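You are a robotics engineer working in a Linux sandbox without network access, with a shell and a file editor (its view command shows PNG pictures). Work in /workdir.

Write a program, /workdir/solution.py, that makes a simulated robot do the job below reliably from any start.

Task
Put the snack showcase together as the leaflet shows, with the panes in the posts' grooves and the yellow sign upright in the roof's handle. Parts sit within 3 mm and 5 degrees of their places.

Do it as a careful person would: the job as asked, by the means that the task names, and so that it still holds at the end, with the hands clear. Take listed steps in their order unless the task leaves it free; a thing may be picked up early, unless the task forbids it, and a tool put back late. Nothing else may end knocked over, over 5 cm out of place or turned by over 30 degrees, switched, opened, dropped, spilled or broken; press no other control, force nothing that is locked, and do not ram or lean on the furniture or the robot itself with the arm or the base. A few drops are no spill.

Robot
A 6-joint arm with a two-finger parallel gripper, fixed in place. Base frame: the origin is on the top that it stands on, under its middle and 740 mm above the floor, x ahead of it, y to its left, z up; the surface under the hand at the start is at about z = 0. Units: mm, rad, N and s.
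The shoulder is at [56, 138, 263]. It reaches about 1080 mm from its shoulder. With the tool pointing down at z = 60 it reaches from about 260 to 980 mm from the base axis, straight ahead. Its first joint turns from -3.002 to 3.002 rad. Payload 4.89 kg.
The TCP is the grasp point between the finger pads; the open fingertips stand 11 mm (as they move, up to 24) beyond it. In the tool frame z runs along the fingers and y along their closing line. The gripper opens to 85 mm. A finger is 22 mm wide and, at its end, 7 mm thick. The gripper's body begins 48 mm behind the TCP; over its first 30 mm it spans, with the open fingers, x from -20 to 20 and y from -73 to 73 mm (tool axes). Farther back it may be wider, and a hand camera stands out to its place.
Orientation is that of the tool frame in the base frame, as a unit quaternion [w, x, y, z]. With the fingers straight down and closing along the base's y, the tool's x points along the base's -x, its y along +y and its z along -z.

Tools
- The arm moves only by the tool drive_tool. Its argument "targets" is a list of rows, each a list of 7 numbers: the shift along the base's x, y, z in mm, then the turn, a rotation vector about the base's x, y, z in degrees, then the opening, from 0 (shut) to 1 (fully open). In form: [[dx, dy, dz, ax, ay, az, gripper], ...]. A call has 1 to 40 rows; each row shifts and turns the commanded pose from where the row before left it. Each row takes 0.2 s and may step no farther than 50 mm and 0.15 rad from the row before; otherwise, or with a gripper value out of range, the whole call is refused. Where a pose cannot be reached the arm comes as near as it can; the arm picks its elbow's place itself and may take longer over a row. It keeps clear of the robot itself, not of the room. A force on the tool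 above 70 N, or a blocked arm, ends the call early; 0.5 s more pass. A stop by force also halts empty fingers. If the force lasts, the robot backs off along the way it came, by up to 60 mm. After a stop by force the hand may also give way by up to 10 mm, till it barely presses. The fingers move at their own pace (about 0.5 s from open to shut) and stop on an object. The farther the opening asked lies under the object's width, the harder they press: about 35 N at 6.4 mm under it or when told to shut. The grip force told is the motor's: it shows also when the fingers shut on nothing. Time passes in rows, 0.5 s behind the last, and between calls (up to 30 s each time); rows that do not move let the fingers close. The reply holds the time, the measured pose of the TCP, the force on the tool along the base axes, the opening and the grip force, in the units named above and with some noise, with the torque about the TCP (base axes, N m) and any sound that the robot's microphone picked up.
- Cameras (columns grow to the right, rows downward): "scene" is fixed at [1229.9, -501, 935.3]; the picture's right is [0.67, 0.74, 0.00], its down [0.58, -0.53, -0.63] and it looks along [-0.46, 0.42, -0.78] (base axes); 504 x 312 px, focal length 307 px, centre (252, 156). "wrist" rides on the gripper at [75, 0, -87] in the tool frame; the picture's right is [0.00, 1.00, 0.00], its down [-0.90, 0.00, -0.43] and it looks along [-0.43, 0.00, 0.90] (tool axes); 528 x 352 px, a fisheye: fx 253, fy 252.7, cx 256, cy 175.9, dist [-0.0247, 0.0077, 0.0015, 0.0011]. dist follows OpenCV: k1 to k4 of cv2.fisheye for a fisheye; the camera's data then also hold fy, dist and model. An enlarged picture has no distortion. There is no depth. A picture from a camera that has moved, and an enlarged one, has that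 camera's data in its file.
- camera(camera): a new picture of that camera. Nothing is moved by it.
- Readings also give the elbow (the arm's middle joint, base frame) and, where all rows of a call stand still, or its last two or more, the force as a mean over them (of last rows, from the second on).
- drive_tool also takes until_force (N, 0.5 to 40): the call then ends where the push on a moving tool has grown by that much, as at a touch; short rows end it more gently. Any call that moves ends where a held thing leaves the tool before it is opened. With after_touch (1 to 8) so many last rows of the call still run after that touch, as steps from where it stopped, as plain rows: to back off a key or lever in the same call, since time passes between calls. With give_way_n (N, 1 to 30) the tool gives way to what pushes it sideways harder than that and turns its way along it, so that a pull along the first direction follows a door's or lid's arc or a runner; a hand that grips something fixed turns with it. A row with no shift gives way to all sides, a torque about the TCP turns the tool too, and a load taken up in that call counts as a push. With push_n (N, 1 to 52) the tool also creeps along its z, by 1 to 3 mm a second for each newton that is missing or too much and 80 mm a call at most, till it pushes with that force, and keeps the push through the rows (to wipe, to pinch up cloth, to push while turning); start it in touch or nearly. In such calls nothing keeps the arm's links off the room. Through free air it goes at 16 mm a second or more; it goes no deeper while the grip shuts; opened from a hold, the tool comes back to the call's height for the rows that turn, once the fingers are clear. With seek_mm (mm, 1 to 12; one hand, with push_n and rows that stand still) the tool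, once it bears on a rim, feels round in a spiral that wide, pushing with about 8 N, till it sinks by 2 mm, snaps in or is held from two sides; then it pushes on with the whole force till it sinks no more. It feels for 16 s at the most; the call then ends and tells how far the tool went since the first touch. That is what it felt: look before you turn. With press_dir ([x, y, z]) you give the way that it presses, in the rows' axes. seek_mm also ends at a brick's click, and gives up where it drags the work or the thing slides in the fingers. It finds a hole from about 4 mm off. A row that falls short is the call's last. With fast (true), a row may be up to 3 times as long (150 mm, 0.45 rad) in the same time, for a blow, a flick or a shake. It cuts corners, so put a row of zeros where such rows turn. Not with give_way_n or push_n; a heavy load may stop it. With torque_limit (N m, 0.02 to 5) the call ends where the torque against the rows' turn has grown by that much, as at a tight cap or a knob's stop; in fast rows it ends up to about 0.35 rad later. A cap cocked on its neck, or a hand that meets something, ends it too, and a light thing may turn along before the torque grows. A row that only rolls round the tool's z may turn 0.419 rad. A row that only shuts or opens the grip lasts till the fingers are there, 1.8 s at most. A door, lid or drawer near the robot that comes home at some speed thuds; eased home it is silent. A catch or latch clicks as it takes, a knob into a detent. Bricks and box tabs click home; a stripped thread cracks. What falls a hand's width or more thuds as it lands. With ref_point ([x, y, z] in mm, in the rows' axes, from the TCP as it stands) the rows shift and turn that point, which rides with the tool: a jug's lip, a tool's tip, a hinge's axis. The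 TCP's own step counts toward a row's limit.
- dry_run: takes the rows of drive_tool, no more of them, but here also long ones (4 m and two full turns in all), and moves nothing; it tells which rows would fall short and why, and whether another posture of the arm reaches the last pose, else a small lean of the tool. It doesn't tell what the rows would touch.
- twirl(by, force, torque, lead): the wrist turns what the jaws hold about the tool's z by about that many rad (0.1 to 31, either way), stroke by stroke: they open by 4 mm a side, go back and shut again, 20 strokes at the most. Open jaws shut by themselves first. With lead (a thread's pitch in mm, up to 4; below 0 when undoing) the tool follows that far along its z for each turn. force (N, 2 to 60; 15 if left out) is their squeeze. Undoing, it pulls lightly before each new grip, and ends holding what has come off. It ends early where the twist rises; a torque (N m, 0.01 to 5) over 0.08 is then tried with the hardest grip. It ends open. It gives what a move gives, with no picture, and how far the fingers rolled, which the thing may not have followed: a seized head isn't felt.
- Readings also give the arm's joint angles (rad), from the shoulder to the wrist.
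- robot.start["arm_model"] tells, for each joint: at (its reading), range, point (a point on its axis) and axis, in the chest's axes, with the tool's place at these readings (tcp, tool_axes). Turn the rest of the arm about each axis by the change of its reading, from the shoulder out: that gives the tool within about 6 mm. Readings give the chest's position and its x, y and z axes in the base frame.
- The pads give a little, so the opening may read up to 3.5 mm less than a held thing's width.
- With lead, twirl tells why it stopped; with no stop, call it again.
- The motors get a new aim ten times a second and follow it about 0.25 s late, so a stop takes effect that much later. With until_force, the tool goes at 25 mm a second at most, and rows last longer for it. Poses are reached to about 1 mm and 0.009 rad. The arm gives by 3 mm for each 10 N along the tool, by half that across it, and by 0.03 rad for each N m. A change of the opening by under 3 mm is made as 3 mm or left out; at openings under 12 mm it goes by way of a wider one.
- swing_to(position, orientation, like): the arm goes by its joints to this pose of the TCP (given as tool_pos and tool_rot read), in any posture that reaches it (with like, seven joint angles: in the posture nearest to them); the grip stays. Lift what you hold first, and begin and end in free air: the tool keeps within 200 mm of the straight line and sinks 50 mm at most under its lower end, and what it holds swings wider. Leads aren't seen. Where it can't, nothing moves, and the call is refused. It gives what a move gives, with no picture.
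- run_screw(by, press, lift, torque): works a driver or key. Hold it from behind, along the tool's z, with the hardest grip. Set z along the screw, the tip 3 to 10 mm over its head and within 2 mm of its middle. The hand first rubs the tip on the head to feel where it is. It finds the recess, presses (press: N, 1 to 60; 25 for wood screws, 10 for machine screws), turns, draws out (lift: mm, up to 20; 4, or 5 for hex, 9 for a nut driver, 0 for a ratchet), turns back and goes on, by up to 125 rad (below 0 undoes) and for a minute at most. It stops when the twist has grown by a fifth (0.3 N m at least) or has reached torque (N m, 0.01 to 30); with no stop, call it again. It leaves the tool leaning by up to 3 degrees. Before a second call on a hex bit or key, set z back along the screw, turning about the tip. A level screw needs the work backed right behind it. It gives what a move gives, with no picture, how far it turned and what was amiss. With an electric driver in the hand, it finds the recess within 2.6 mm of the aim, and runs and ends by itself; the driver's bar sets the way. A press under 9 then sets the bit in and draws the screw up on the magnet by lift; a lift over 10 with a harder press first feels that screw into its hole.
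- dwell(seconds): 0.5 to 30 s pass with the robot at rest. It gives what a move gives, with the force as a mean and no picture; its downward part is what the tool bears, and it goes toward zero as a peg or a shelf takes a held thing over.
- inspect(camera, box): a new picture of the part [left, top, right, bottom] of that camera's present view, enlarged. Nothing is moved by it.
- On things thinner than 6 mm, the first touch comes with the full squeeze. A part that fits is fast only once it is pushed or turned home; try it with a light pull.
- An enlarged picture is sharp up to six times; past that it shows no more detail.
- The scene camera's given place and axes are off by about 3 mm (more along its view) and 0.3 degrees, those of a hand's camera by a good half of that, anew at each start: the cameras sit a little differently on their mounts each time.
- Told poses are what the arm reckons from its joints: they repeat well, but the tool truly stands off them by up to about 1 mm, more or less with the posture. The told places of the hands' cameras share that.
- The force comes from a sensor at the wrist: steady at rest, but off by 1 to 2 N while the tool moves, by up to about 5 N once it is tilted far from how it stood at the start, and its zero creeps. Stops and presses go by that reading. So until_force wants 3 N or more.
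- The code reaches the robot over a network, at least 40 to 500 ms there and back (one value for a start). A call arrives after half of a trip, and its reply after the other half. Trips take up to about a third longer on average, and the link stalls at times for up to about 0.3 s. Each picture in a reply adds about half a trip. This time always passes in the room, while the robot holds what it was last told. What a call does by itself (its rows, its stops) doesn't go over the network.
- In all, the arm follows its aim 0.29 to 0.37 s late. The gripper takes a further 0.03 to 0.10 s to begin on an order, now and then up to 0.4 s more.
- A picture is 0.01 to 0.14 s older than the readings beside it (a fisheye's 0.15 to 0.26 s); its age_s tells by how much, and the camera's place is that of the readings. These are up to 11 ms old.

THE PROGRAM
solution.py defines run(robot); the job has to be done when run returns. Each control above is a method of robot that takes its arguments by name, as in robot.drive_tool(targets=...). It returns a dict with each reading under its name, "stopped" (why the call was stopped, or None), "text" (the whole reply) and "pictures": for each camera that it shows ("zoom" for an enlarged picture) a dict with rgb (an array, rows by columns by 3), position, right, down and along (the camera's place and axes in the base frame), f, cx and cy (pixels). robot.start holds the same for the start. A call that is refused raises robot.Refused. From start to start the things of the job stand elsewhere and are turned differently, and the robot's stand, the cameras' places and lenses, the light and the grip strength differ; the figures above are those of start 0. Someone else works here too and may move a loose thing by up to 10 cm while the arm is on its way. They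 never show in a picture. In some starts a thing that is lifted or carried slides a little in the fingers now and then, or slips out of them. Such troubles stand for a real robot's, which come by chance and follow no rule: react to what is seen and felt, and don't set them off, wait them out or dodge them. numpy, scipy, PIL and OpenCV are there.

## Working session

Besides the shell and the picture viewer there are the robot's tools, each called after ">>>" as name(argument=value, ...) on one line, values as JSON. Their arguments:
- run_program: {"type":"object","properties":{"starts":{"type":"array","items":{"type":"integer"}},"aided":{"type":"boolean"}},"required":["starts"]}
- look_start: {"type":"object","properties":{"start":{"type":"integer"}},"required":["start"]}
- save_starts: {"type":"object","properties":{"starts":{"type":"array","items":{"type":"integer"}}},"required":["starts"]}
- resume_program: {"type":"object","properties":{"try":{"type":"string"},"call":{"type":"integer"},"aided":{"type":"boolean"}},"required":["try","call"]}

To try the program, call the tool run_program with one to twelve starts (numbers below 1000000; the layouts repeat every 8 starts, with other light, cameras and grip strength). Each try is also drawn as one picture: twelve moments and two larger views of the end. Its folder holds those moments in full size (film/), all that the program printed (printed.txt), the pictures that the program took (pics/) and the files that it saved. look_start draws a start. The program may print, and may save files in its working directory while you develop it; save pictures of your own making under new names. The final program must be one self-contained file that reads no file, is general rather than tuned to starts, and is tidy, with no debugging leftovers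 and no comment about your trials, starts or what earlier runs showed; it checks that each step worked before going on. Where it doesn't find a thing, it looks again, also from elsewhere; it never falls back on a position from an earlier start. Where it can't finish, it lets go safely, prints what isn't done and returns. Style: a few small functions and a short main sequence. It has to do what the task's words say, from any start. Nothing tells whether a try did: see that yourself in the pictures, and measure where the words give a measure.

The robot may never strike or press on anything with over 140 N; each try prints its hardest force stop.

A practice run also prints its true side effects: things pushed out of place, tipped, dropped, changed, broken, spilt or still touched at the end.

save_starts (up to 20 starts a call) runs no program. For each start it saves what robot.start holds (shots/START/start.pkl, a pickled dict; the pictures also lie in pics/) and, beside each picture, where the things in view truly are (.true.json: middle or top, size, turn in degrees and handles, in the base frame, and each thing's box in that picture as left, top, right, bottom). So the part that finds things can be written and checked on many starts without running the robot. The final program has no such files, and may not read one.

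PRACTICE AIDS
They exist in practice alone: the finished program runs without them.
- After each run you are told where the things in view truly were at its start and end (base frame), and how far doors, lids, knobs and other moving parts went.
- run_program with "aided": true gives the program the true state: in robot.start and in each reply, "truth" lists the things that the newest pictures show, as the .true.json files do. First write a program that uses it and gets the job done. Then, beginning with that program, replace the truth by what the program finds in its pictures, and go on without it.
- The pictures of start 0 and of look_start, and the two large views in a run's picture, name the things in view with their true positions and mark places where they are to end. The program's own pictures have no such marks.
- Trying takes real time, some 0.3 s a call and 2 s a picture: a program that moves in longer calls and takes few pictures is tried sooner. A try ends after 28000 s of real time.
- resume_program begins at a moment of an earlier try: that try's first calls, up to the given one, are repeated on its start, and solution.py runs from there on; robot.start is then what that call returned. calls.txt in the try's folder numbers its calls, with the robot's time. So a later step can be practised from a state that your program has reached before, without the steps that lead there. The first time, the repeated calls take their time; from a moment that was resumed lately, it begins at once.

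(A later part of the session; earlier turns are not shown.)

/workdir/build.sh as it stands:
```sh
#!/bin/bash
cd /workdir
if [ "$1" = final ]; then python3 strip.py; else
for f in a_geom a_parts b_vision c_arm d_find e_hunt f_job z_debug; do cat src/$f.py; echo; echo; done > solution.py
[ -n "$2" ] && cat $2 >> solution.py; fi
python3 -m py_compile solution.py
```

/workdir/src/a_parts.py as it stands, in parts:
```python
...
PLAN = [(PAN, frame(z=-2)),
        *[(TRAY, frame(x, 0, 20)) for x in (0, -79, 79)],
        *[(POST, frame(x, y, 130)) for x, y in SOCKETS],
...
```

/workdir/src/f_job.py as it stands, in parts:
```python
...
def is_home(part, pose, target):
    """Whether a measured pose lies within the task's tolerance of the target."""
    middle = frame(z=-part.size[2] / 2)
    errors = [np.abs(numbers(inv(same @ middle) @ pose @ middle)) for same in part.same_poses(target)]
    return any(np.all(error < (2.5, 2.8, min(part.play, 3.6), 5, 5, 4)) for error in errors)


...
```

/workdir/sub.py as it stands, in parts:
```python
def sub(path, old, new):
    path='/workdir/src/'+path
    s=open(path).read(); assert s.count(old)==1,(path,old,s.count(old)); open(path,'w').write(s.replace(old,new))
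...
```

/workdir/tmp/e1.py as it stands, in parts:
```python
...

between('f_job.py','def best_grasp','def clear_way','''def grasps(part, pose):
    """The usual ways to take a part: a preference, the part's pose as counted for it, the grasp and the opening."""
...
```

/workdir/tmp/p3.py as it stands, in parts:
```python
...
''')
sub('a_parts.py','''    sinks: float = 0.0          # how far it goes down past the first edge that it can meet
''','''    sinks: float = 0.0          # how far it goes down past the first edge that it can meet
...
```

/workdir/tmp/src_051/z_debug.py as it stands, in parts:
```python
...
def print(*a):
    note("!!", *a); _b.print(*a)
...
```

>>> run_program(starts=[96,97,98,99,100,101,102,103,104,105,106,107])

```text
start 96: the program ran to its end; ended at 837 s after 487 calls; force stops 0; side effects: none; picture: runs/055_start96/film.png
truly, at the start (base frame, mm): showcase base middle [602.0, -119.0, 29.0], turned -2.0 degrees; water pan middle [397.0, 60.0, 14.0], turned 1.0 degrees; snack tray middle [831.0, -202.0, 10.0], turned 0.0 degrees; snack tray middle [925.0, -163.0, 10.0], turned 3.0 degrees; snack tray middle [1075.0, -170.0, 10.0], turned -12.0 degrees; corner post middle [606.0, 34.0, 84.0], turned -1.0 degrees; corner post middle [666.0, 33.0, 84.0], turned -1.0 degrees; corner post middle [726.0, 31.0, 84.0], turned -1.0 degrees; corner post middle [786.0, 30.0, 84.0], turned -1.0 degrees; short pane middle [939.0, 37.0, 70.0], turned -26.0 degrees; short pane middle [953.0, 67.0, 70.0], turned -26.0 degrees; long pane middle [968.0, 96.0, 70.0], turned -26.0 degrees; long pane middle [982.0, 126.0, 70.0], turned -26.0 degrees; showcase roof middle [271.0, -141.0, 20.0], turned -6.0 degrees; snack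 sign middle [923.0, 6.0, 36.0], turned -26.0 degrees; leaflet middle [259.0, 287.0, 133.0], turned 6.0 degrees
truly, at the end (base frame, mm): showcase base middle [602.0, -119.0, 29.0], turned -2.0 degrees; snack tray middle [682.0, -123.0, 62.0], turned -2.0 degrees; corner post middle [735.0, -45.0, 102.0], turned -2.0 degrees; corner post middle [729.0, -204.0, 102.0], turned -2.0 degrees; short pane middle [732.0, -125.0, 116.0], turned 88.0 degrees; showcase roof middle [602.0, -121.0, 192.0], turned -2.0 degrees; snack sign middle [603.0, -121.0, 228.0], turned -2.0 degrees; post block middle [696.0, 30.0, 12.0], turned -1.0 degrees
the showcase is together

start 97: the program ran to its end; ended at 817 s after 479 calls; force stops 0; side effects: none; picture: runs/055_start97/film.png
truly, at the start (base frame, mm): showcase base middle [599.0, -116.0, 29.0], turned 2.0 degrees; water pan middle [268.0, -2.0, 14.0], turned 14.0 degrees; snack tray middle [811.0, -232.0, 10.0], turned 6.0 degrees; snack tray middle [917.0, -244.0, 10.0], turned -5.0 degrees; snack tray middle [1079.0, -192.0, 10.0], turned 19.0 degrees; corner post middle [475.0, 48.0, 84.0], turned 1.0 degrees; corner post middle [535.0, 50.0, 84.0], turned 1.0 degrees; corner post middle [595.0, 51.0, 84.0], turned 1.0 degrees; corner post middle [655.0, 52.0, 84.0], turned 1.0 degrees; short pane middle [890.0, -72.0, 70.0], turned -3.0 degrees; short pane middle [892.0, -39.0, 70.0], turned -3.0 degrees; long pane middle [894.0, -6.0, 70.0], turned -3.0 degrees; long pane middle [896.0, 27.0, 70.0], turned -3.0 degrees; showcase roof middle [261.0, -189.0, 20.0], turned 2.0 degrees; snack sign middle [888.0, -107.0, 36.0], turned -3.0 degrees; post block middle [565.0, 50.0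, 12.0], turned 1.0 degrees
truly, at the end (base frame, mm): showcase base middle [599.0, -116.0, 29.0], turned 2.0 degrees; snack tray middle [600.0, -117.0, 62.0], turned 1.0 degrees; snack tray middle [521.0, -119.0, 62.0], turned 1.0 degrees; snack tray middle [679.0, -114.0, 62.0], turned 1.0 degrees; corner post middle [727.0, -32.0, 102.0], turned 2.0 degrees; corner post middle [472.0, -200.0, 102.0], turned 2.0 degrees; corner post middle [732.0, -192.0, 102.0], turned 2.0 degrees; short pane middle [729.0, -113.0, 116.0], turned 92.0 degrees; long pane middle [602.0, -196.0, 116.0], turned 1.0 degrees; showcase roof middle [600.0, -116.0, 192.0], turned 2.0 degrees; snack sign middle [600.0, -116.0, 228.0], turned 2.0 degrees
the showcase is together

start 98: the program ran to its end; ended at 901 s after 500 calls; force stops 0; side effects: none; picture: runs/055_start98/film.png
truly, at the start (base frame, mm): showcase base middle [600.0, -129.0, 29.0], turned 9.0 degrees; water pan middle [262.0, -13.0, 14.0], turned 1.0 degrees; snack tray middle [827.0, -242.0, 10.0], turned 0.0 degrees; snack tray middle [932.0, -235.0, 10.0], turned 1.0 degrees; snack tray middle [1067.0, -223.0, 10.0], turned -11.0 degrees; corner post middle [541.0, 53.0, 84.0], turned -4.0 degrees; corner post middle [601.0, 49.0, 84.0], turned -4.0 degrees; corner post middle [661.0, 46.0, 84.0], turned -4.0 degrees; corner post middle [721.0, 42.0, 84.0], turned -4.0 degrees; short pane middle [958.0, -54.0, 70.0], turned -9.0 degrees; short pane middle [963.0, -22.0, 70.0], turned -9.0 degrees; long pane middle [968.0, 11.0, 70.0], turned -9.0 degrees; long pane middle [973.0, 44.0, 70.0], turned -9.0 degrees; showcase roof middle [271.0, -183.0, 20.0], turned 2.0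 degrees; snack sign middle [953.0, -89.0, 36.0], turned -9.0 degrees
truly, at the end (base frame, mm): showcase base middle [600.0, -129.0, 29.0], turned 9.0 degrees; snack tray middle [601.0, -129.0, 62.0], turned 9.0 degrees; snack tray middle [522.0, -141.0, 62.0], turned 10.0 degrees; snack tray middle [679.0, -116.0, 62.0], turned 9.0 degrees; corner post middle [715.0, -29.0, 102.0], turned 9.0 degrees; corner post middle [484.0, -229.0, 102.0], turned 9.0 degrees; corner post middle [741.0, -187.0, 102.0], turned 9.0 degrees; short pane middle [728.0, -108.0, 116.0], turned 99.0 degrees; long pane middle [612.0, -208.0, 116.0], turned 9.0 degrees; showcase roof middle [600.0, -129.0, 192.0], turned 9.0 degrees; snack sign middle [600.0, -129.0, 228.0], turned 9.0 degrees; post block middle [631.0, 48.0, 12.0], turned -4.0 degrees
the showcase is together

start 99: the program ran to its end; ended at 827 s after 494 calls; force stops 0; side effects: none; picture: runs/055_start99/film.png
truly, at the start (base frame, mm): showcase base middle [613.0, -68.0, 29.0], turned 0.0 degrees; water pan middle [319.0, 50.0, 14.0], turned 6.0 degrees; snack tray middle [816.0, -170.0, 10.0], turned 1.0 degrees; snack tray middle [916.0, -185.0, 10.0], turned -4.0 degrees; snack tray middle [1031.0, -202.0, 10.0], turned -8.0 degrees; corner post middle [578.0, 91.0, 84.0], turned 1.0 degrees; corner post middle [638.0, 92.0, 84.0], turned 1.0 degrees; corner post middle [698.0, 94.0, 84.0], turned 1.0 degrees; corner post middle [758.0, 95.0, 84.0], turned 1.0 degrees; short pane middle [943.0, 21.0, 70.0], turned -31.0 degrees; short pane middle [959.0, 49.0, 70.0], turned -31.0 degrees; long pane middle [976.0, 77.0, 70.0], turned -31.0 degrees; long pane middle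 [993.0, 106.0, 70.0], turned -31.0 degrees; showcase roof middle [253.0, -162.0, 20.0], turned 0.0 degrees; snack sign middle [925.0, -9.0, 36.0], turned -31.0 degrees; post block middle [668.0, 93.0, 12.0], turned 1.0 degrees
truly, at the end (base frame, mm): showcase base middle [613.0, -68.0, 29.0], turned 0.0 degrees; snack tray middle [613.0, -68.0, 62.0], turned -1.0 degrees; snack tray middle [534.0, -68.0, 62.0], turned -1.0 degrees; snack tray middle [692.0, -69.0, 62.0], turned 180.0 degrees; corner post middle [743.0, 11.0, 102.0], turned 0.0 degrees; corner post middle [482.0, -148.0, 102.0], turned 0.0 degrees; corner post middle [742.0, -148.0, 102.0], turned 0.0 degrees; short pane middle [742.0, -69.0, 116.0], turned 90.0 degrees; long pane middle [612.0, -148.0, 116.0], turned 0.0 degrees; showcase roof middle [612.0, -69.0, 192.0], turned 0.0 degrees; snack sign middle [613.0, -68.0, 228.0], turned 0.0 degrees
tray: it is no longer where it was
the showcase is together

start 100: the program ran to its end; ended at 1032 s after 524 calls; force stops 0; side effects: none; picture: runs/055_start100/film.png
truly, at the start (base frame, mm): showcase base middle [592.0, -177.0, 29.0], turned -9.0 degrees; water pan middle [298.0, -34.0, 14.0], turned -6.0 degrees; snack tray middle [816.0, -262.0, 10.0], turned -5.0 degrees; snack tray middle [915.0, -306.0, 10.0], turned 1.0 degrees; snack tray middle [1040.0, -283.0, 10.0], turned 22.0 degrees; corner post middle [576.0, 28.0, 84.0], turned -3.0 degrees; corner post middle [636.0, 25.0, 84.0], turned -3.0 degrees; corner post middle [696.0, 21.0, 84.0], turned -3.0 degrees; corner post middle [756.0, 18.0, 84.0], turned -3.0 degrees; short pane middle [917.0, -45.0, 70.0], turned -19.0 degrees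; short pane middle [927.0, -14.0, 70.0], turned -19.0 degrees; long pane middle [938.0, 17.0, 70.0], turned -19.0 degrees; long pane middle [948.0, 49.0, 70.0], turned -19.0 degrees; showcase roof middle [254.0, -238.0, 20.0], turned 6.0 degrees; snack sign middle [906.0, -78.0, 36.0], turned -19.0 degrees; post block middle [666.0, 23.0, 12.0], turned -3.0 degrees
truly, at the end (base frame, mm): showcase base middle [592.0, -177.0, 29.0], turned -9.0 degrees; snack tray middle [593.0, -176.0, 62.0], turned -9.0 degrees; snack tray middle [515.0, -165.0, 62.0], turned -9.0 degrees; snack tray middle [671.0, -189.0, 62.0], turned -9.0 degrees; corner post middle [733.0, -117.0, 102.0], turned -9.0 degrees; corner post middle [452.0, -236.0, 102.0], turned -9.0 degrees; corner post middle [709.0, -275.0, 102.0], turned -9.0 degrees; short pane middle [720.0, -197.0, 116.0], turned 81.0 degrees; long pane middle [606.0, -97.0, 116.0], turned -9.0 degrees; long pane middle [581.0, -255.0, 116.0], turned -9.0 degrees; showcase roof middle [593.0, -176.0, 192.0], turned -9.0 degrees; snack sign middle [594.0, -177.0, 228.0], turned -9.0 degrees; post block middle [666.0, 23.0, 12.0], turned -3.0 degrees
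tray: it slipped out of the fingers
the showcase is together

start 101: the program ran to its end; ended at 985 s after 573 calls; force stops 0; side effects: none; picture: runs/055_start101/film.png
truly, at the start (base frame, mm): showcase base middle [605.0, -151.0, 29.0], turned 4.0 degrees; water pan middle [283.0, -17.0, 14.0], turned 0.0 degrees; snack tray middle [822.0, -222.0, 10.0], turned -9.0 degrees; snack tray middle [926.0, -223.0, 10.0], turned 1.0 degrees; snack tray middle [1054.0, -192.0, 10.0], turned -1.0 degrees; corner post middle [450.0, 42.0, 84.0], turned -12.0 degrees; corner post middle [509.0, 30.0, 84.0], turned -12.0 degrees; corner post middle [567.0, 18.0, 84.0], turned -12.0 degrees; corner post middle [626.0, 6.0, 84.0], turned -12.0 degrees; short pane middle [937.0, -18.0, 70.0], turned 14.0 degrees; short pane middle [929.0, 15.0, 70.0], turned 14.0 degrees; long pane middle [921.0, 47.0, 70.0], turned 14.0 degrees; long pane middle [914.0, 79.0, 70.0], turned 14.0 degrees; showcase roof middle [243.0, -205.0, 20.0], turned 4.0 degrees; snack sign middle [945.0, -52.0, 36.0], turned 14.0 degrees; leaflet middle [326.0, 229.0, 133.0], turned 8.0 degrees
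truly, at the end (base frame, mm): showcase base middle [605.0, -151.0, 29.0], turned 4.0 degrees; snack tray middle [686.0, -146.0, 62.0], turned 4.0 degrees; corner post middle [729.0, -62.0, 102.0], turned 4.0 degrees; corner post middle [481.0, -241.0, 102.0], turned 4.0 degrees; corner post middle [741.0, -222.0, 102.0], turned 4.0 degrees; short pane middle [735.0, -143.0, 116.0], turned 94.0 degrees; long pane middle [612.0, -231.0, 116.0], turned 4.0 degrees; showcase roof middle [605.0, -152.0, 192.0], turned 4.0 degrees; snack sign middle [607.0, -152.0, 228.0], turned 5.0 degrees; post block middle [538.0, 24.0, 12.0], turned -12.0 degrees
water pan: it slipped out of the fingers
roof: it slipped out of the fingers
the showcase is together

start 102: the program ran to its end; ended at 854 s after 490 calls; force stops 0; side effects: none; picture: runs/055_start102/film.png
truly, at the start (base frame, mm): showcase base middle [604.0, -165.0, 29.0], turned 4.0 degrees; water pan middle [295.0, -12.0, 14.0], turned 19.0 degrees; snack tray middle [819.0, -289.0, 10.0], turned 6.0 degrees; snack tray middle [927.0, -295.0, 10.0], turned -6.0 degrees; snack tray middle [1055.0, -252.0, 10.0], turned -13.0 degrees; corner post middle [446.0, -16.0, 84.0], turned 7.0 degrees; corner post middle [506.0, -9.0, 84.0], turned 7.0 degrees; corner post middle [565.0, -2.0, 84.0], turned 7.0 degrees; corner post middle [625.0, 5.0, 84.0], turned 7.0 degrees; short pane middle [860.0, -37.0, 70.0], turned -25.0 degrees; short pane middle [874.0, -7.0, 70.0], turned -25.0 degrees; long pane middle [888.0, 23.0, 70.0], turned -25.0 degrees; long pane middle [901.0, 53.0, 70.0], turned -25.0 degrees; showcase roof middle [283.0, -220.0, 20.0], turned 0.0 degrees;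 snack sign middle [846.0, -69.0, 36.0], turned -25.0 degrees; leaflet middle [319.0, 198.0, 133.0], turned 0.0 degrees
truly, at the end (base frame, mm): showcase base middle [604.0, -165.0, 29.0], turned 4.0 degrees; snack tray middle [604.0, -165.0, 62.0], turned 4.0 degrees; snack tray middle [524.0, -170.0, 62.0], turned 4.0 degrees; snack tray middle [682.0, -159.0, 62.0], turned 4.0 degrees; corner post middle [728.0, -75.0, 102.0], turned 4.0 degrees; corner post middle [480.0, -254.0, 102.0], turned 4.0 degrees; corner post middle [740.0, -235.0, 102.0], turned 4.0 degrees; short pane middle [474.0, -173.0, 116.0], turned 94.0 degrees; short pane middle [733.0, -154.0, 116.0], turned 94.0 degrees; long pane middle [599.0, -84.0, 116.0], turned 4.0 degrees; long pane middle [611.0, -245.0, 116.0], turned 4.0 degrees; showcase roof middle [603.0, -165.0, 192.0], turned 4.0 degrees; snack sign middle [604.0, -165.0, 228.0], turned 4.0 degrees; post block middle [535.0, -5.0, 12.0], turned 6.0 degrees
the showcase is together

start 103: the program ran to its end; ended at 1136 s after 501 calls; force stops 0; side effects: none; picture: runs/055_start103/film.png
truly, at the start (base frame, mm): showcase base middle [596.0, -165.0, 29.0], turned -9.0 degrees; water pan middle [247.0, -17.0, 14.0], turned -21.0 degrees; snack tray middle [822.0, -174.0, 10.0], turned -2.0 degrees; snack tray middle [920.0, -222.0, 10.0], turned 6.0 degrees; snack tray middle [1079.0, -201.0, 10.0], turned 12.0 degrees; corner post middle [522.0, 20.0, 84.0], turned 8.0 degrees; corner post middle [582.0, 28.0, 84.0], turned 8.0 degrees; corner post middle [641.0, 36.0, 84.0], turned 8.0 degrees; corner post middle [701.0, 45.0, 84.0], turned 8.0 degrees; short pane middle [913.0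, 29.0, 70.0], turned 35.0 degrees; short pane middle [894.0, 56.0, 70.0], turned 35.0 degrees; long pane middle [875.0, 83.0, 70.0], turned 35.0 degrees; long pane middle [856.0, 110.0, 70.0], turned 35.0 degrees; showcase roof middle [266.0, -212.0, 20.0], turned 1.0 degrees; snack sign middle [933.0, 0.0, 36.0], turned 35.0 degrees; post block middle [611.0, 32.0, 12.0], turned 8.0 degrees
truly, at the end (base frame, mm): showcase base middle [596.0, -165.0, 29.0], turned -9.0 degrees; snack tray middle [674.0, -177.0, 62.0], turned -9.0 degrees; corner post middle [737.0, -106.0, 102.0], turned -9.0 degrees; corner post middle [455.0, -223.0, 102.0], turned -9.0 degrees; corner post middle [711.0, -264.0, 102.0], turned -9.0 degrees; short pane middle [724.0, -185.0, 116.0], turned 81.0 degrees; long pane middle [583.0, -243.0, 116.0], turned -9.0 degrees; showcase roof middle [595.0, -165.0, 192.0], turned -9.0 degrees; snack sign middle [596.0, -165.0, 228.0], turned -9.0 degrees; post block middle [611.0, 32.0, 12.0], turned 8.0 degrees
the showcase is together

start 104: the program ran to its end; ended at 979 s after 492 calls; force stops 0; side effects: none; picture: runs/055_start104/film.png
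truly, at the start (base frame, mm): showcase base middle [602.0, -119.0, 29.0], turned -2.0 degrees; water pan middle [397.0, 60.0, 14.0], turned 1.0 degrees; snack tray middle [831.0, -202.0, 10.0], turned 0.0 degrees; snack tray middle [925.0, -163.0, 10.0], turned 3.0 degrees; snack tray middle [1075.0, -170.0, 10.0], turned -12.0 degrees; corner post middle [606.0, 34.0, 84.0], turned -1.0 degrees; corner post middle [666.0, 33.0, 84.0], turned -1.0 degrees; corner post middle [726.0, 31.0, 84.0], turned -1.0 degrees; corner post middle [786.0, 30.0, 84.0], turned -1.0 degrees; short pane middle [939.0, 37.0, 70.0], turned -26.0 degrees; short pane middle [953.0, 67.0, 70.0], turned -26.0 degrees; long pane middle [968.0, 96.0, 70.0], turned -26.0 degrees; long pane middle [982.0, 126.0, 70.0], turned -26.0 degrees; showcase roof middle [271.0, -141.0, 20.0], turned -6.0 degrees; snack sign middle [923.0, 6.0, 36.0], turned -26.0 degrees
truly, at the end (base frame, mm): showcase base middle [602.0, -119.0, 29.0], turned -2.0 degrees; snack tray middle [682.0, -122.0, 62.0], turned -2.0 degrees; corner post middle [735.0, -44.0, 102.0], turned -2.0 degrees; corner post middle [469.0, -194.0, 102.0], turned -3.0 degrees; corner post middle [729.0, -204.0, 102.0], turned -2.0 degrees; short pane middle [733.0, -123.0, 116.0], turned 88.0 degrees; long pane middle [600.0, -199.0, 116.0], turned -2.0 degrees; showcase roof middle [602.0, -118.0, 192.0], turned -2.0 degrees; snack sign middle [602.0, -118.0, 228.0], turned -2.0 degrees; post block middle [696.0, 32.0, 12.0], turned -1.0 degrees
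the showcase is together

start 105: the program ran to its end; ended at 859 s after 504 calls; force stops 0; side effects: none; picture: runs/055_start105/film.png
truly, at the start (base frame, mm): showcase base middle [599.0, -116.0, 29.0], turned 2.0 degrees; water pan middle [268.0, -2.0, 14.0], turned 15.0 degrees; snack tray middle [811.0, -232.0, 10.0], turned 6.0 degrees; snack tray middle [917.0, -243.0, 10.0], turned -5.0 degrees; snack tray middle [1079.0, -191.0, 10.0], turned 19.0 degrees; corner post middle [475.0, 49.0, 84.0], turned 1.0 degrees; corner post middle [535.0, 50.0, 84.0], turned 1.0 degrees; corner post middle [595.0, 51.0, 84.0], turned 1.0 degrees; corner post middle [655.0, 53.0, 84.0], turned 1.0 degrees; short pane middle [890.0, -72.0, 70.0], turned -3.0 degrees; short pane middle [892.0, -39.0, 70.0], turned -3.0 degrees; long pane middle [894.0, -6.0, 70.0], turned -3.0 degrees; long pane middle [896.0, 27.0, 70.0], turned -3.0 degrees; showcase roof middle [261.0, -189.0, 20.0], turned 2.0 degrees; snack sign middle [888.0, -107.0, 36.0], turned -3.0 degrees
truly, at the end (base frame, mm): showcase base middle [599.0, -116.0, 29.0], turned 2.0 degrees; snack tray middle [600.0, -115.0, 62.0], turned 2.0 degrees; snack tray middle [520.0, -118.0, 62.0], turned 2.0 degrees; snack tray middle [678.0, -113.0, 62.0], turned 2.0 degrees; corner post middle [727.0, -32.0, 102.0], turned 1.0 degrees; corner post middle [472.0, -200.0, 102.0], turned 2.0 degrees; corner post middle [731.0, -192.0, 102.0], turned 2.0 degrees; short pane middle [729.0, -112.0, 116.0], turned 92.0 degrees; long pane middle [602.0, -195.0, 116.0], turned 2.0 degrees; showcase roof middle [599.0, -115.0, 192.0], turned 2.0 degrees; snack sign middle [600.0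, -115.0, 228.0], turned 1.0 degrees
the showcase is together

start 106: the program ran to its end; ended at 1034 s after 541 calls; force stops 0; side effects: none; picture: runs/055_start106/film.png
truly, at the start (base frame, mm): showcase base middle [600.0, -129.0, 29.0], turned 9.0 degrees; water pan middle [262.0, -13.0, 14.0], turned 1.0 degrees; snack tray middle [827.0, -242.0, 10.0], turned 0.0 degrees; snack tray middle [931.0, -235.0, 10.0], turned 1.0 degrees; snack tray middle [1066.0, -224.0, 10.0], turned -11.0 degrees; corner post middle [541.0, 53.0, 84.0], turned -4.0 degrees; corner post middle [601.0, 49.0, 84.0], turned -4.0 degrees; corner post middle [661.0, 45.0, 84.0], turned -4.0 degrees; corner post middle [721.0, 42.0, 84.0], turned -4.0 degrees; short pane middle [958.0, -55.0, 70.0], turned -9.0 degrees; short pane middle [963.0, -22.0, 70.0], turned -9.0 degrees; long pane middle [968.0, 11.0, 70.0], turned -9.0 degrees; long pane middle [973.0, 43.0, 70.0], turned -9.0 degrees; showcase roof middle [271.0, -184.0, 20.0], turned 2.0 degrees; snack sign middle [953.0, -89.0, 36.0], turned -9.0 degrees; post block middle [631.0, 47.0, 12.0], turned -4.0 degrees
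truly, at the end (base frame, mm): showcase base middle [600.0, -129.0, 29.0], turned 9.0 degrees; snack tray middle [600.0, -129.0, 62.0], turned 9.0 degrees; snack tray middle [522.0, -141.0, 62.0], turned 9.0 degrees; corner post middle [458.0, -71.0, 102.0], turned 9.0 degrees; corner post middle [484.0, -229.0, 102.0], turned 9.0 degrees; corner post middle [741.0, -187.0, 102.0], turned 9.0 degrees; short pane middle [471.0, -150.0, 116.0], turned 100.0 degrees; long pane middle [613.0, -208.0, 116.0], turned 9.0 degrees; showcase roof middle [600.0, -129.0, 192.0], turned 9.0 degrees; snack sign middle [600.0, -129.0, 228.0], turned 9.0 degrees; post block middle [631.0, 47.0, 12.0], turned -4.0 degrees
water pan: it slipped out of the fingers
the showcase is together

start 107: the program ran to its end; ended at 1073 s after 513 calls; force stops 0; side effects: none; picture: runs/055_start107/film.png
truly, at the start (base frame, mm): showcase base middle [613.0, -68.0, 29.0], turned 0.0 degrees; water pan middle [319.0, 50.0, 14.0], turned 6.0 degrees; snack tray middle [816.0, -170.0, 10.0], turned 1.0 degrees; snack tray middle [916.0, -184.0, 10.0], turned -4.0 degrees; snack tray middle [1031.0, -201.0, 10.0], turned -8.0 degrees; corner post middle [578.0, 91.0, 84.0], turned 1.0 degrees; corner post middle [638.0, 93.0, 84.0], turned 1.0 degrees; corner post middle [698.0, 94.0, 84.0], turned 1.0 degrees; corner post middle [758.0, 95.0, 84.0], turned 1.0 degrees; short pane middle [943.0, 21.0, 70.0], turned -31.0 degrees; short pane middle [959.0, 49.0, 70.0], turned -31.0 degrees; long pane middle [976.0, 78.0, 70.0], turned -31.0 degrees; long pane middle [993.0, 106.0, 70.0], turned -31.0 degrees; showcase roof middle [254.0, -162.0, 20.0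], turned 0.0 degrees; snack sign middle [925.0, -9.0, 36.0], turned -31.0 degrees; post block middle [668.0, 93.0, 12.0], turned 1.0 degrees
truly, at the end (base frame, mm): showcase base middle [613.0, -68.0, 29.0], turned 0.0 degrees; snack tray middle [613.0, -68.0, 62.0], turned 0.0 degrees; snack tray middle [534.0, -67.0, 62.0], turned -1.0 degrees; snack tray middle [691.0, -67.0, 62.0], turned -180.0 degrees; corner post middle [743.0, 12.0, 102.0], turned 0.0 degrees; corner post middle [482.0, -147.0, 102.0], turned 0.0 degrees; corner post middle [742.0, -148.0, 102.0], turned 0.0 degrees; short pane middle [482.0, -67.0, 116.0], turned 90.0 degrees; short pane middle [742.0, -69.0, 116.0], turned 90.0 degrees; long pane middle [613.0, 13.0, 116.0], turned 0.0 degrees; long pane middle [612.0, -148.0, 116.0], turned 0.0 degrees; showcase roof middle [612.0, -68.0, 192.0], turned 0.0 degrees; snack sign middle [613.0, -68.0, 228.0], turned 0.0 degrees
tray: it slipped out of the fingers
the showcase is together
```

```bash
cd /workdir && for d in runs/055_*; do echo "$d"; grep -E "grasp tray|hold tray|lower tray|see tray|!!" $d/log.txt | tail -n +1 | grep -E "lower|see tray|grasp" | tail -3 | cut -c1-135; done; head -c 900 shots/0/pics/000_scene.true.json
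```

```text
runs/055_start100
[203:404] grasp tray [ 944.57 -258.69   20.      0.      0.     34.97] [  0.   63.5  11.    0.  180.    0. ] 20
[219:435] lower tray True [ 0.27 -0.23 -0.2  -0.12  0.07 -0.19] [-0.9 -0.1  0.6]
[231:452] see tray [ 0.01  0.19  1.28  0.08  0.23 -0.03] 0.99
runs/055_start101
[203:342] grasp tray [ 963.51 -203.96   20.      0.      0.     -0.43] [  0.  -63.5  13.5   0.  160.    0. ] 20
[221:373] lower tray True [ 0.51 -0.09  0.45  0.04 -0.33 -0.14] [ 1.3 -0.1  0.7]
[233:387] see tray [ 1.24 -0.81  0.58 -0.09  0.42 -0.44] 0.94
runs/055_start102
[157:277] grasp tray [1001.44 -190.04   20.      0.      0.     -0.51] [  0.  -63.5  13.5   0.  160.    0. ] 20
[175:309] lower tray True [ 0.72 -0.35  0.31 -0.05  0.04  0.16] [ 0.6 -0.6  0. ]
[187:323] see tray [-0.98  0.58  0.98 -0.27  0.72 -0.32] 0.98
runs/055_start103
[167:376] grasp tray [ 963.91 -194.1    20.      0.      0.     22.68] [  0.  -63.5  13.5   0.  160.    0. ] 20
[182:413] lower tray True [ 0.46 -0.1  -0.11  0.11 -0.25  0.2 ] [ 0.6 -0.3  0.3]
[194:434] see tray [ 0.13  0.64  0.31 -0.58  0.11 -0.25] 0.84
runs/055_start104
[160:316] grasp tray [1001.63 -140.34   20.      0.      0.     -1.81] [  0.  -63.5  13.5   0.  160.    0. ] 20
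[178:353] lower tray True [ 0.34 -0.42  0.67  0.14 -0.29  0.13] [ 0.3 -0.1  0.6]
[190:370] see tray [0.45 0.6  0.24 0.07 0.76 0.11] 0.97
runs/055_start105
[162:275] grasp tray [ 927.55 -239.49   20.      0.      0.     20.52] [  0.  -63.5  13.5   0.  160.    0. ] 20
[180:307] lower tray True [ 0.1  -0.36 -0.18  0.03  0.12  0.3 ] [ 0.2 -0.8  0.6]
[192:321] see tray [-1.62  0.86  0.29 -1.21 -0.04  0.17] 0.82
runs/055_start106
[197:376] grasp tray [ 983.78 -227.49   20.      0.      0.    -23.85] [  0.  -63.5  13.5   0.  160.    0. ] 20
[215:411] lower tray True [ 0.38 -0.59  0.32  0.07  0.38 -0.1 ] [-0.8  0.3 -0.3]
[227:427] see tray [ 0.33 -0.11  0.67 -0.39  0.94 -0.27] 0.9
runs/055_start107
[182:362] grasp tray [1031.35 -202.04   20.      0.      0.     -7.74] [  0.   63.5  13.5   0.  160.    0. ] 20
[198:401] lower tray True [-0.13 -0.57 -0.3  -0.11 -0.14  0.17] [ 1.5 -0.4  1.3]
[210:424] see tray [-0.71  0.86  0.76 -0.14  0.52  0.43] 0.97
runs/055_start96
[155:266] grasp tray [1002.01 -142.09   20.      0.      0.     -3.  ] [  0.  -63.5  13.5   0.  160.    0. ] 20
[170:294] lower tray True [ 0.37 -0.22  0.4   0.05 -0.11 -0.06] [-0.8  0.   0.4]
[182:308] see tray [ 0.39 -0.54  0.69 -0.04  0.64 -0.12] 0.9
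runs/055_start97
[155:263] grasp tray [ 916.33 -239.51   20.      0.      0.     17.43] [  0.  -63.5  13.5   0.  160.    0. ] 20
[171:291] lower tray True [ 0.28  0.29 -0.23 -0.04 -0.13 -0.04] [ 1.1 -0.7  1.2]
[183:305] see tray [ 0.22  0.3   0.88 -0.24  0.42 -0.18] 0.98
runs/055_start98
[155:279] grasp tray [ 967.58 -227.91   20.      0.      0.    -22.55] [  0.  -63.5  13.5   0.  160.    0. ] 20
[169:306] lower tray True [ 0.7  -0.23 -0.16 -0.18 -0.13  0.19] [0.4 0.  1.3]
[181:321] see tray [ 0.78 -0.27  0.61  0.17  0.87  0.2 ] 0.98
runs/055_start99
[159:243] grasp tray [1031.25 -201.14   20.      0.      0.     -7.63] [  0.   63.5  13.5   0.  160.    0. ] 20
[178:280] lower tray True [-0.01  0.97  0.54 -0.07  0.02 -0.01] [-1.1  0.7  0.1]
[190:298] see tray [-0.27 -0.59  0.45 -0.41  0.66  0.03] 0.96
{"time_s": 0.0, "things": [{"name": "showcase base", "centre": [602.0, -119.0, 29.0], "size": [294.0, 194.0, 57.0], "yaw": -2.0, "tilt": 0, "foot_top_z": [0.0, 57.0], "box": [171, 121, 260, 201]}, {"name": "water pan", "centre": [397.0, 60.0, 14.0], "size": [190.0, 90.0, 28.0], "yaw": 1.0, "tilt": 0, "foot_top_z": [0.0, 28.0], "box": [197, 94, 240, 128]}, {"name": "snack tray", "centre": [831.0, -202.0, 10.0], "size": [72.0, 130.0, 20.0], "yaw": 0.0, "tilt": 0, "foot_top_z": [0.0, 20.0], "box": [217, 195, 258, 233]}, {"name": "snack tray", "centre": [925.0, -163.0, 10.0], "size": [72.0, 130.0, 20.0], "yaw": 3.0, "tilt": 0, "foot_top_z": [0.0, 20.0], "box": [245, 205, 286, 246]}, {"name": "snack tray", "centre": [1075.0, -170.0, 10.0], "size": [72.0, 130.0, 20.0], "yaw": -12.0, "tilt": 0, "foot_top_z": [0.0, 20.0], "box": [275, 240, 322, 282]}, {"name": "corner post", "centre": [606.0, 34
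```

```bash
cd /workdir && python3 - <<'E'
import glob,re,numpy as np
np.set_printoptions(precision=2,suppress=True,linewidth=200)
D={};LW={}
for f in glob.glob('runs/03[12]_*/log.txt')+glob.glob('runs/055_*/log.txt'):
    last=None;k=0
    for l in open(f):
        m=re.match(r'\[.*?\] lower (.*?) (True|False) \[(.*?)\]',l)
        if m: last=m[1]; lw=np.array(m[3].split(),float); continue
        m=re.match(r'\[.*?\] see (.*?) \[(.*?)\] (\S+)',l)
        if m and last==m[1]:
            n=m[1]
            if n=='tray': k+=1; n+=str(min(k,4))
            D.setdefault(n,[]).append(np.array(m[2].split(),float)); LW.setdefault(n,[]).append(lw); last=None
for n,v in D.items():
    v=np.array(v); w=np.array(LW[n]); print(f'{n:11s}',len(v),'mean',v.mean(0),'sd',v.std(0),'max',np.abs(v).max(0)[:3],'| lower mean',w.mean(0)[:3],'sd',w.std(0)[:3])
E
grep -h "!!" runs/03[12]_*/log.txt runs/055_*/log.txt | sed 's/^\[[0-9:]*\] //' | cut -c1-70 | sort | uniq -c | sort -rn
```

```text
water pan   32 mean [-0.2  -0.34  2.23 -0.06  0.01  0.06] sd [0.64 0.54 0.3  0.29 0.09 0.17] max [1.14 1.72 2.86] | lower mean [-0.03 -0.17 -0.21] sd [0.39 0.38 0.59]
tray1       32 mean [ 0.26  0.18  0.35 -0.28  0.68 -0.27] sd [0.47 0.52 0.54 0.47 0.27 0.29] max [1.38 0.95 1.45] | lower mean [ 0.28 -0.08 -0.05] sd [0.31 0.3  0.63]
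tray2       32 mean [ 0.66  0.27  0.44 -0.35 -1.5  -0.23] sd [0.6  0.51 0.56 0.23 0.73 0.27] max [1.79 1.47 1.87] | lower mean [ 0.22 -0.07  0.18] sd [0.33 0.35 0.27]
tray3       32 mean [ 0.03  0.16  0.57 -0.22  0.59 -0.03] sd [0.64 0.52 0.41 0.32 0.25 0.33] max [1.62 1.07 1.5 ] | lower mean [ 0.32 -0.17  0.17] sd [0.27 0.32 0.51]
post        128 mean [-0.6  -0.06  0.    0.    0.   -0.01] sd [0.29 0.3  0.   0.   0.   0.17] max [1.47 0.9  0.  ] | lower mean [ 0.39 -0.09  0.55] sd [0.39 0.38 0.43]
short pane  62 mean [ 0.    0.18 -0.   -0.08  0.    0.  ] sd [0.   0.61 0.   0.28 0.   0.  ] max [0.   1.52 0.01] | lower mean [ 0.16 -0.11  0.55] sd [0.6  0.42 1.62]
long pane   60 mean [ 0.    0.22 -0.   -0.1   0.    0.  ] sd [0.   0.53 0.   0.24 0.   0.  ] max [0.   1.28 0.01] | lower mean [0.47 0.   0.52] sd [0.34 0.47 2.11]
roof        30 mean [-0.35 -0.29  0.47 -0.13 -0.03 -0.02] sd [0.57 0.55 0.43 0.21 0.1  0.16] max [1.3  1.35 1.53] | lower mean [-0.26 -0.19  0.03] sd [0.37 0.29 0.34]
sign        30 mean [-0.12 -0.27  0.27  0.41  0.    0.01] sd [0.43 0.46 0.41 0.44 0.03 0.09] max [0.94 1.16 1.45] | lower mean [ 0.3  -0.25  1.1 ] sd [0.34 0.36 1.65]
     30 !! the showcase is together
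      4 !! tray: it slipped out of the fingers
      2 !! water pan: it slipped out of the fingers
      2 !! water pan: it is no longer where it was
      2 !! tray: it is no longer where it was
      2 !! tray: it does not go home
      2 !! short pane: it slipped out of the fingers
      2 !! short pane: it has missed a groove
      1 !! short pane: no short pane is to be seen
      1 !! roof: it slipped out of the fingers
      1 !! post: it does not go home
      1 !! no short pane is to be seen; not done: short pane, short pane, long
      1 !! no long pane is to be seen; not done: long pane, long pane, roof, s
      1 !! long pane: no long pane is to be seen
      1 !! long pane: it slipped out of the fingers
```

```bash
cd /workdir && python3 - <<'E'
from sub import *
sub('a_parts.py','for x in (0, -79, 79)]','for x in (0, -78.4, 78.4)]')
sub('f_job.py','(2.5, 2.8, min(part.play, 3.6), 5, 5, 4)','(2.1, 2.4, min(part.play, 3.6), 5, 5, 4)')
E
./build.sh final; cp -r src tmp/src_056; grep -A12 "roof: it slipped" runs/055_start101/log.txt | cut -c1-170; sed -n '/^def run/,$p' solution.py
```

```text
[472:817] !! roof: it slipped out of the fingers
[472:817]    at [ 266.4 -190.9   66.6] gap 0.0 F [-1.1 -0.2 -0.8] stopped in row 27: the held thing left the tool; the commanded pose is now the measured on
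[480:827]   fit68 n=24 [ 605.8  -151.32   52.15] 4.26 d [ 0.02  0.26  0.15  0.03 -0.06 -0.  ] sup 1.00
[481:827]   fit69 n=24 [ 605.78 -151.27   52.11] 4.26 d [ 0.01  0.31  0.11 -0.01 -0.04  0.  ] sup 1.00
[481:827] follow [ 0.02  0.26  0.    0.    0.   -0.  ] 1.0
[490:837]   fit70 n=8 [ 605.26 -156.92  176.66] 4.36 d [-0.93 -5.29 -8.34 -0.15  6.56  0.1 ] sup 0.41
[490:837] see roof [-0.93 -5.29 -8.34 -0.15  6.56  0.1 ] 0.41
[499:848]   fit71 n=8 [ 261.97 -185.04   14.36] -50.49 d [ 0.52  0.39  1.07 -0.46  0.13 -0.14] sup 0.93
[499:848] rough [ 261.97 -185.04   14.36    0.2    -0.45  -50.49] 0.93
[508:867]   fit72 n=8 [ 262.17 -185.24   13.84] -50.5 d [-0.48 -0.45  0.81 -0.08 -0.4  -0.21] sup 0.84
[508:867] hunt roof [ 262.17 -185.24   13.84    0.1    -0.3   -50.5 ] 0.84 0.91
[508:867] grasp roof [ 262.17 -185.24   13.      0.      0.    -50.5 ] [   4.    0.   29.   -0. -160.   -0.] 46
[512:884]   fit73 n=8 [ 261.97 -185.06   14.1 ] -50.4 d [-0.27 -0.04  1.1   0.02 -0.11  0.1 ] sup 0.94
def run(robot):
    site = Site(Arm(robot))
    try:
        get_bearings(site)
        for part, place in PLAN:
            install(site, part, place)
            site.built.append((part, place))
        print("the showcase is together")
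    except Stuck as reason:
        print(f"{reason}; not done:", ", ".join(part.name for part, _ in PLAN[len(site.built):]))
    finally:
        stand_clear(site)
```

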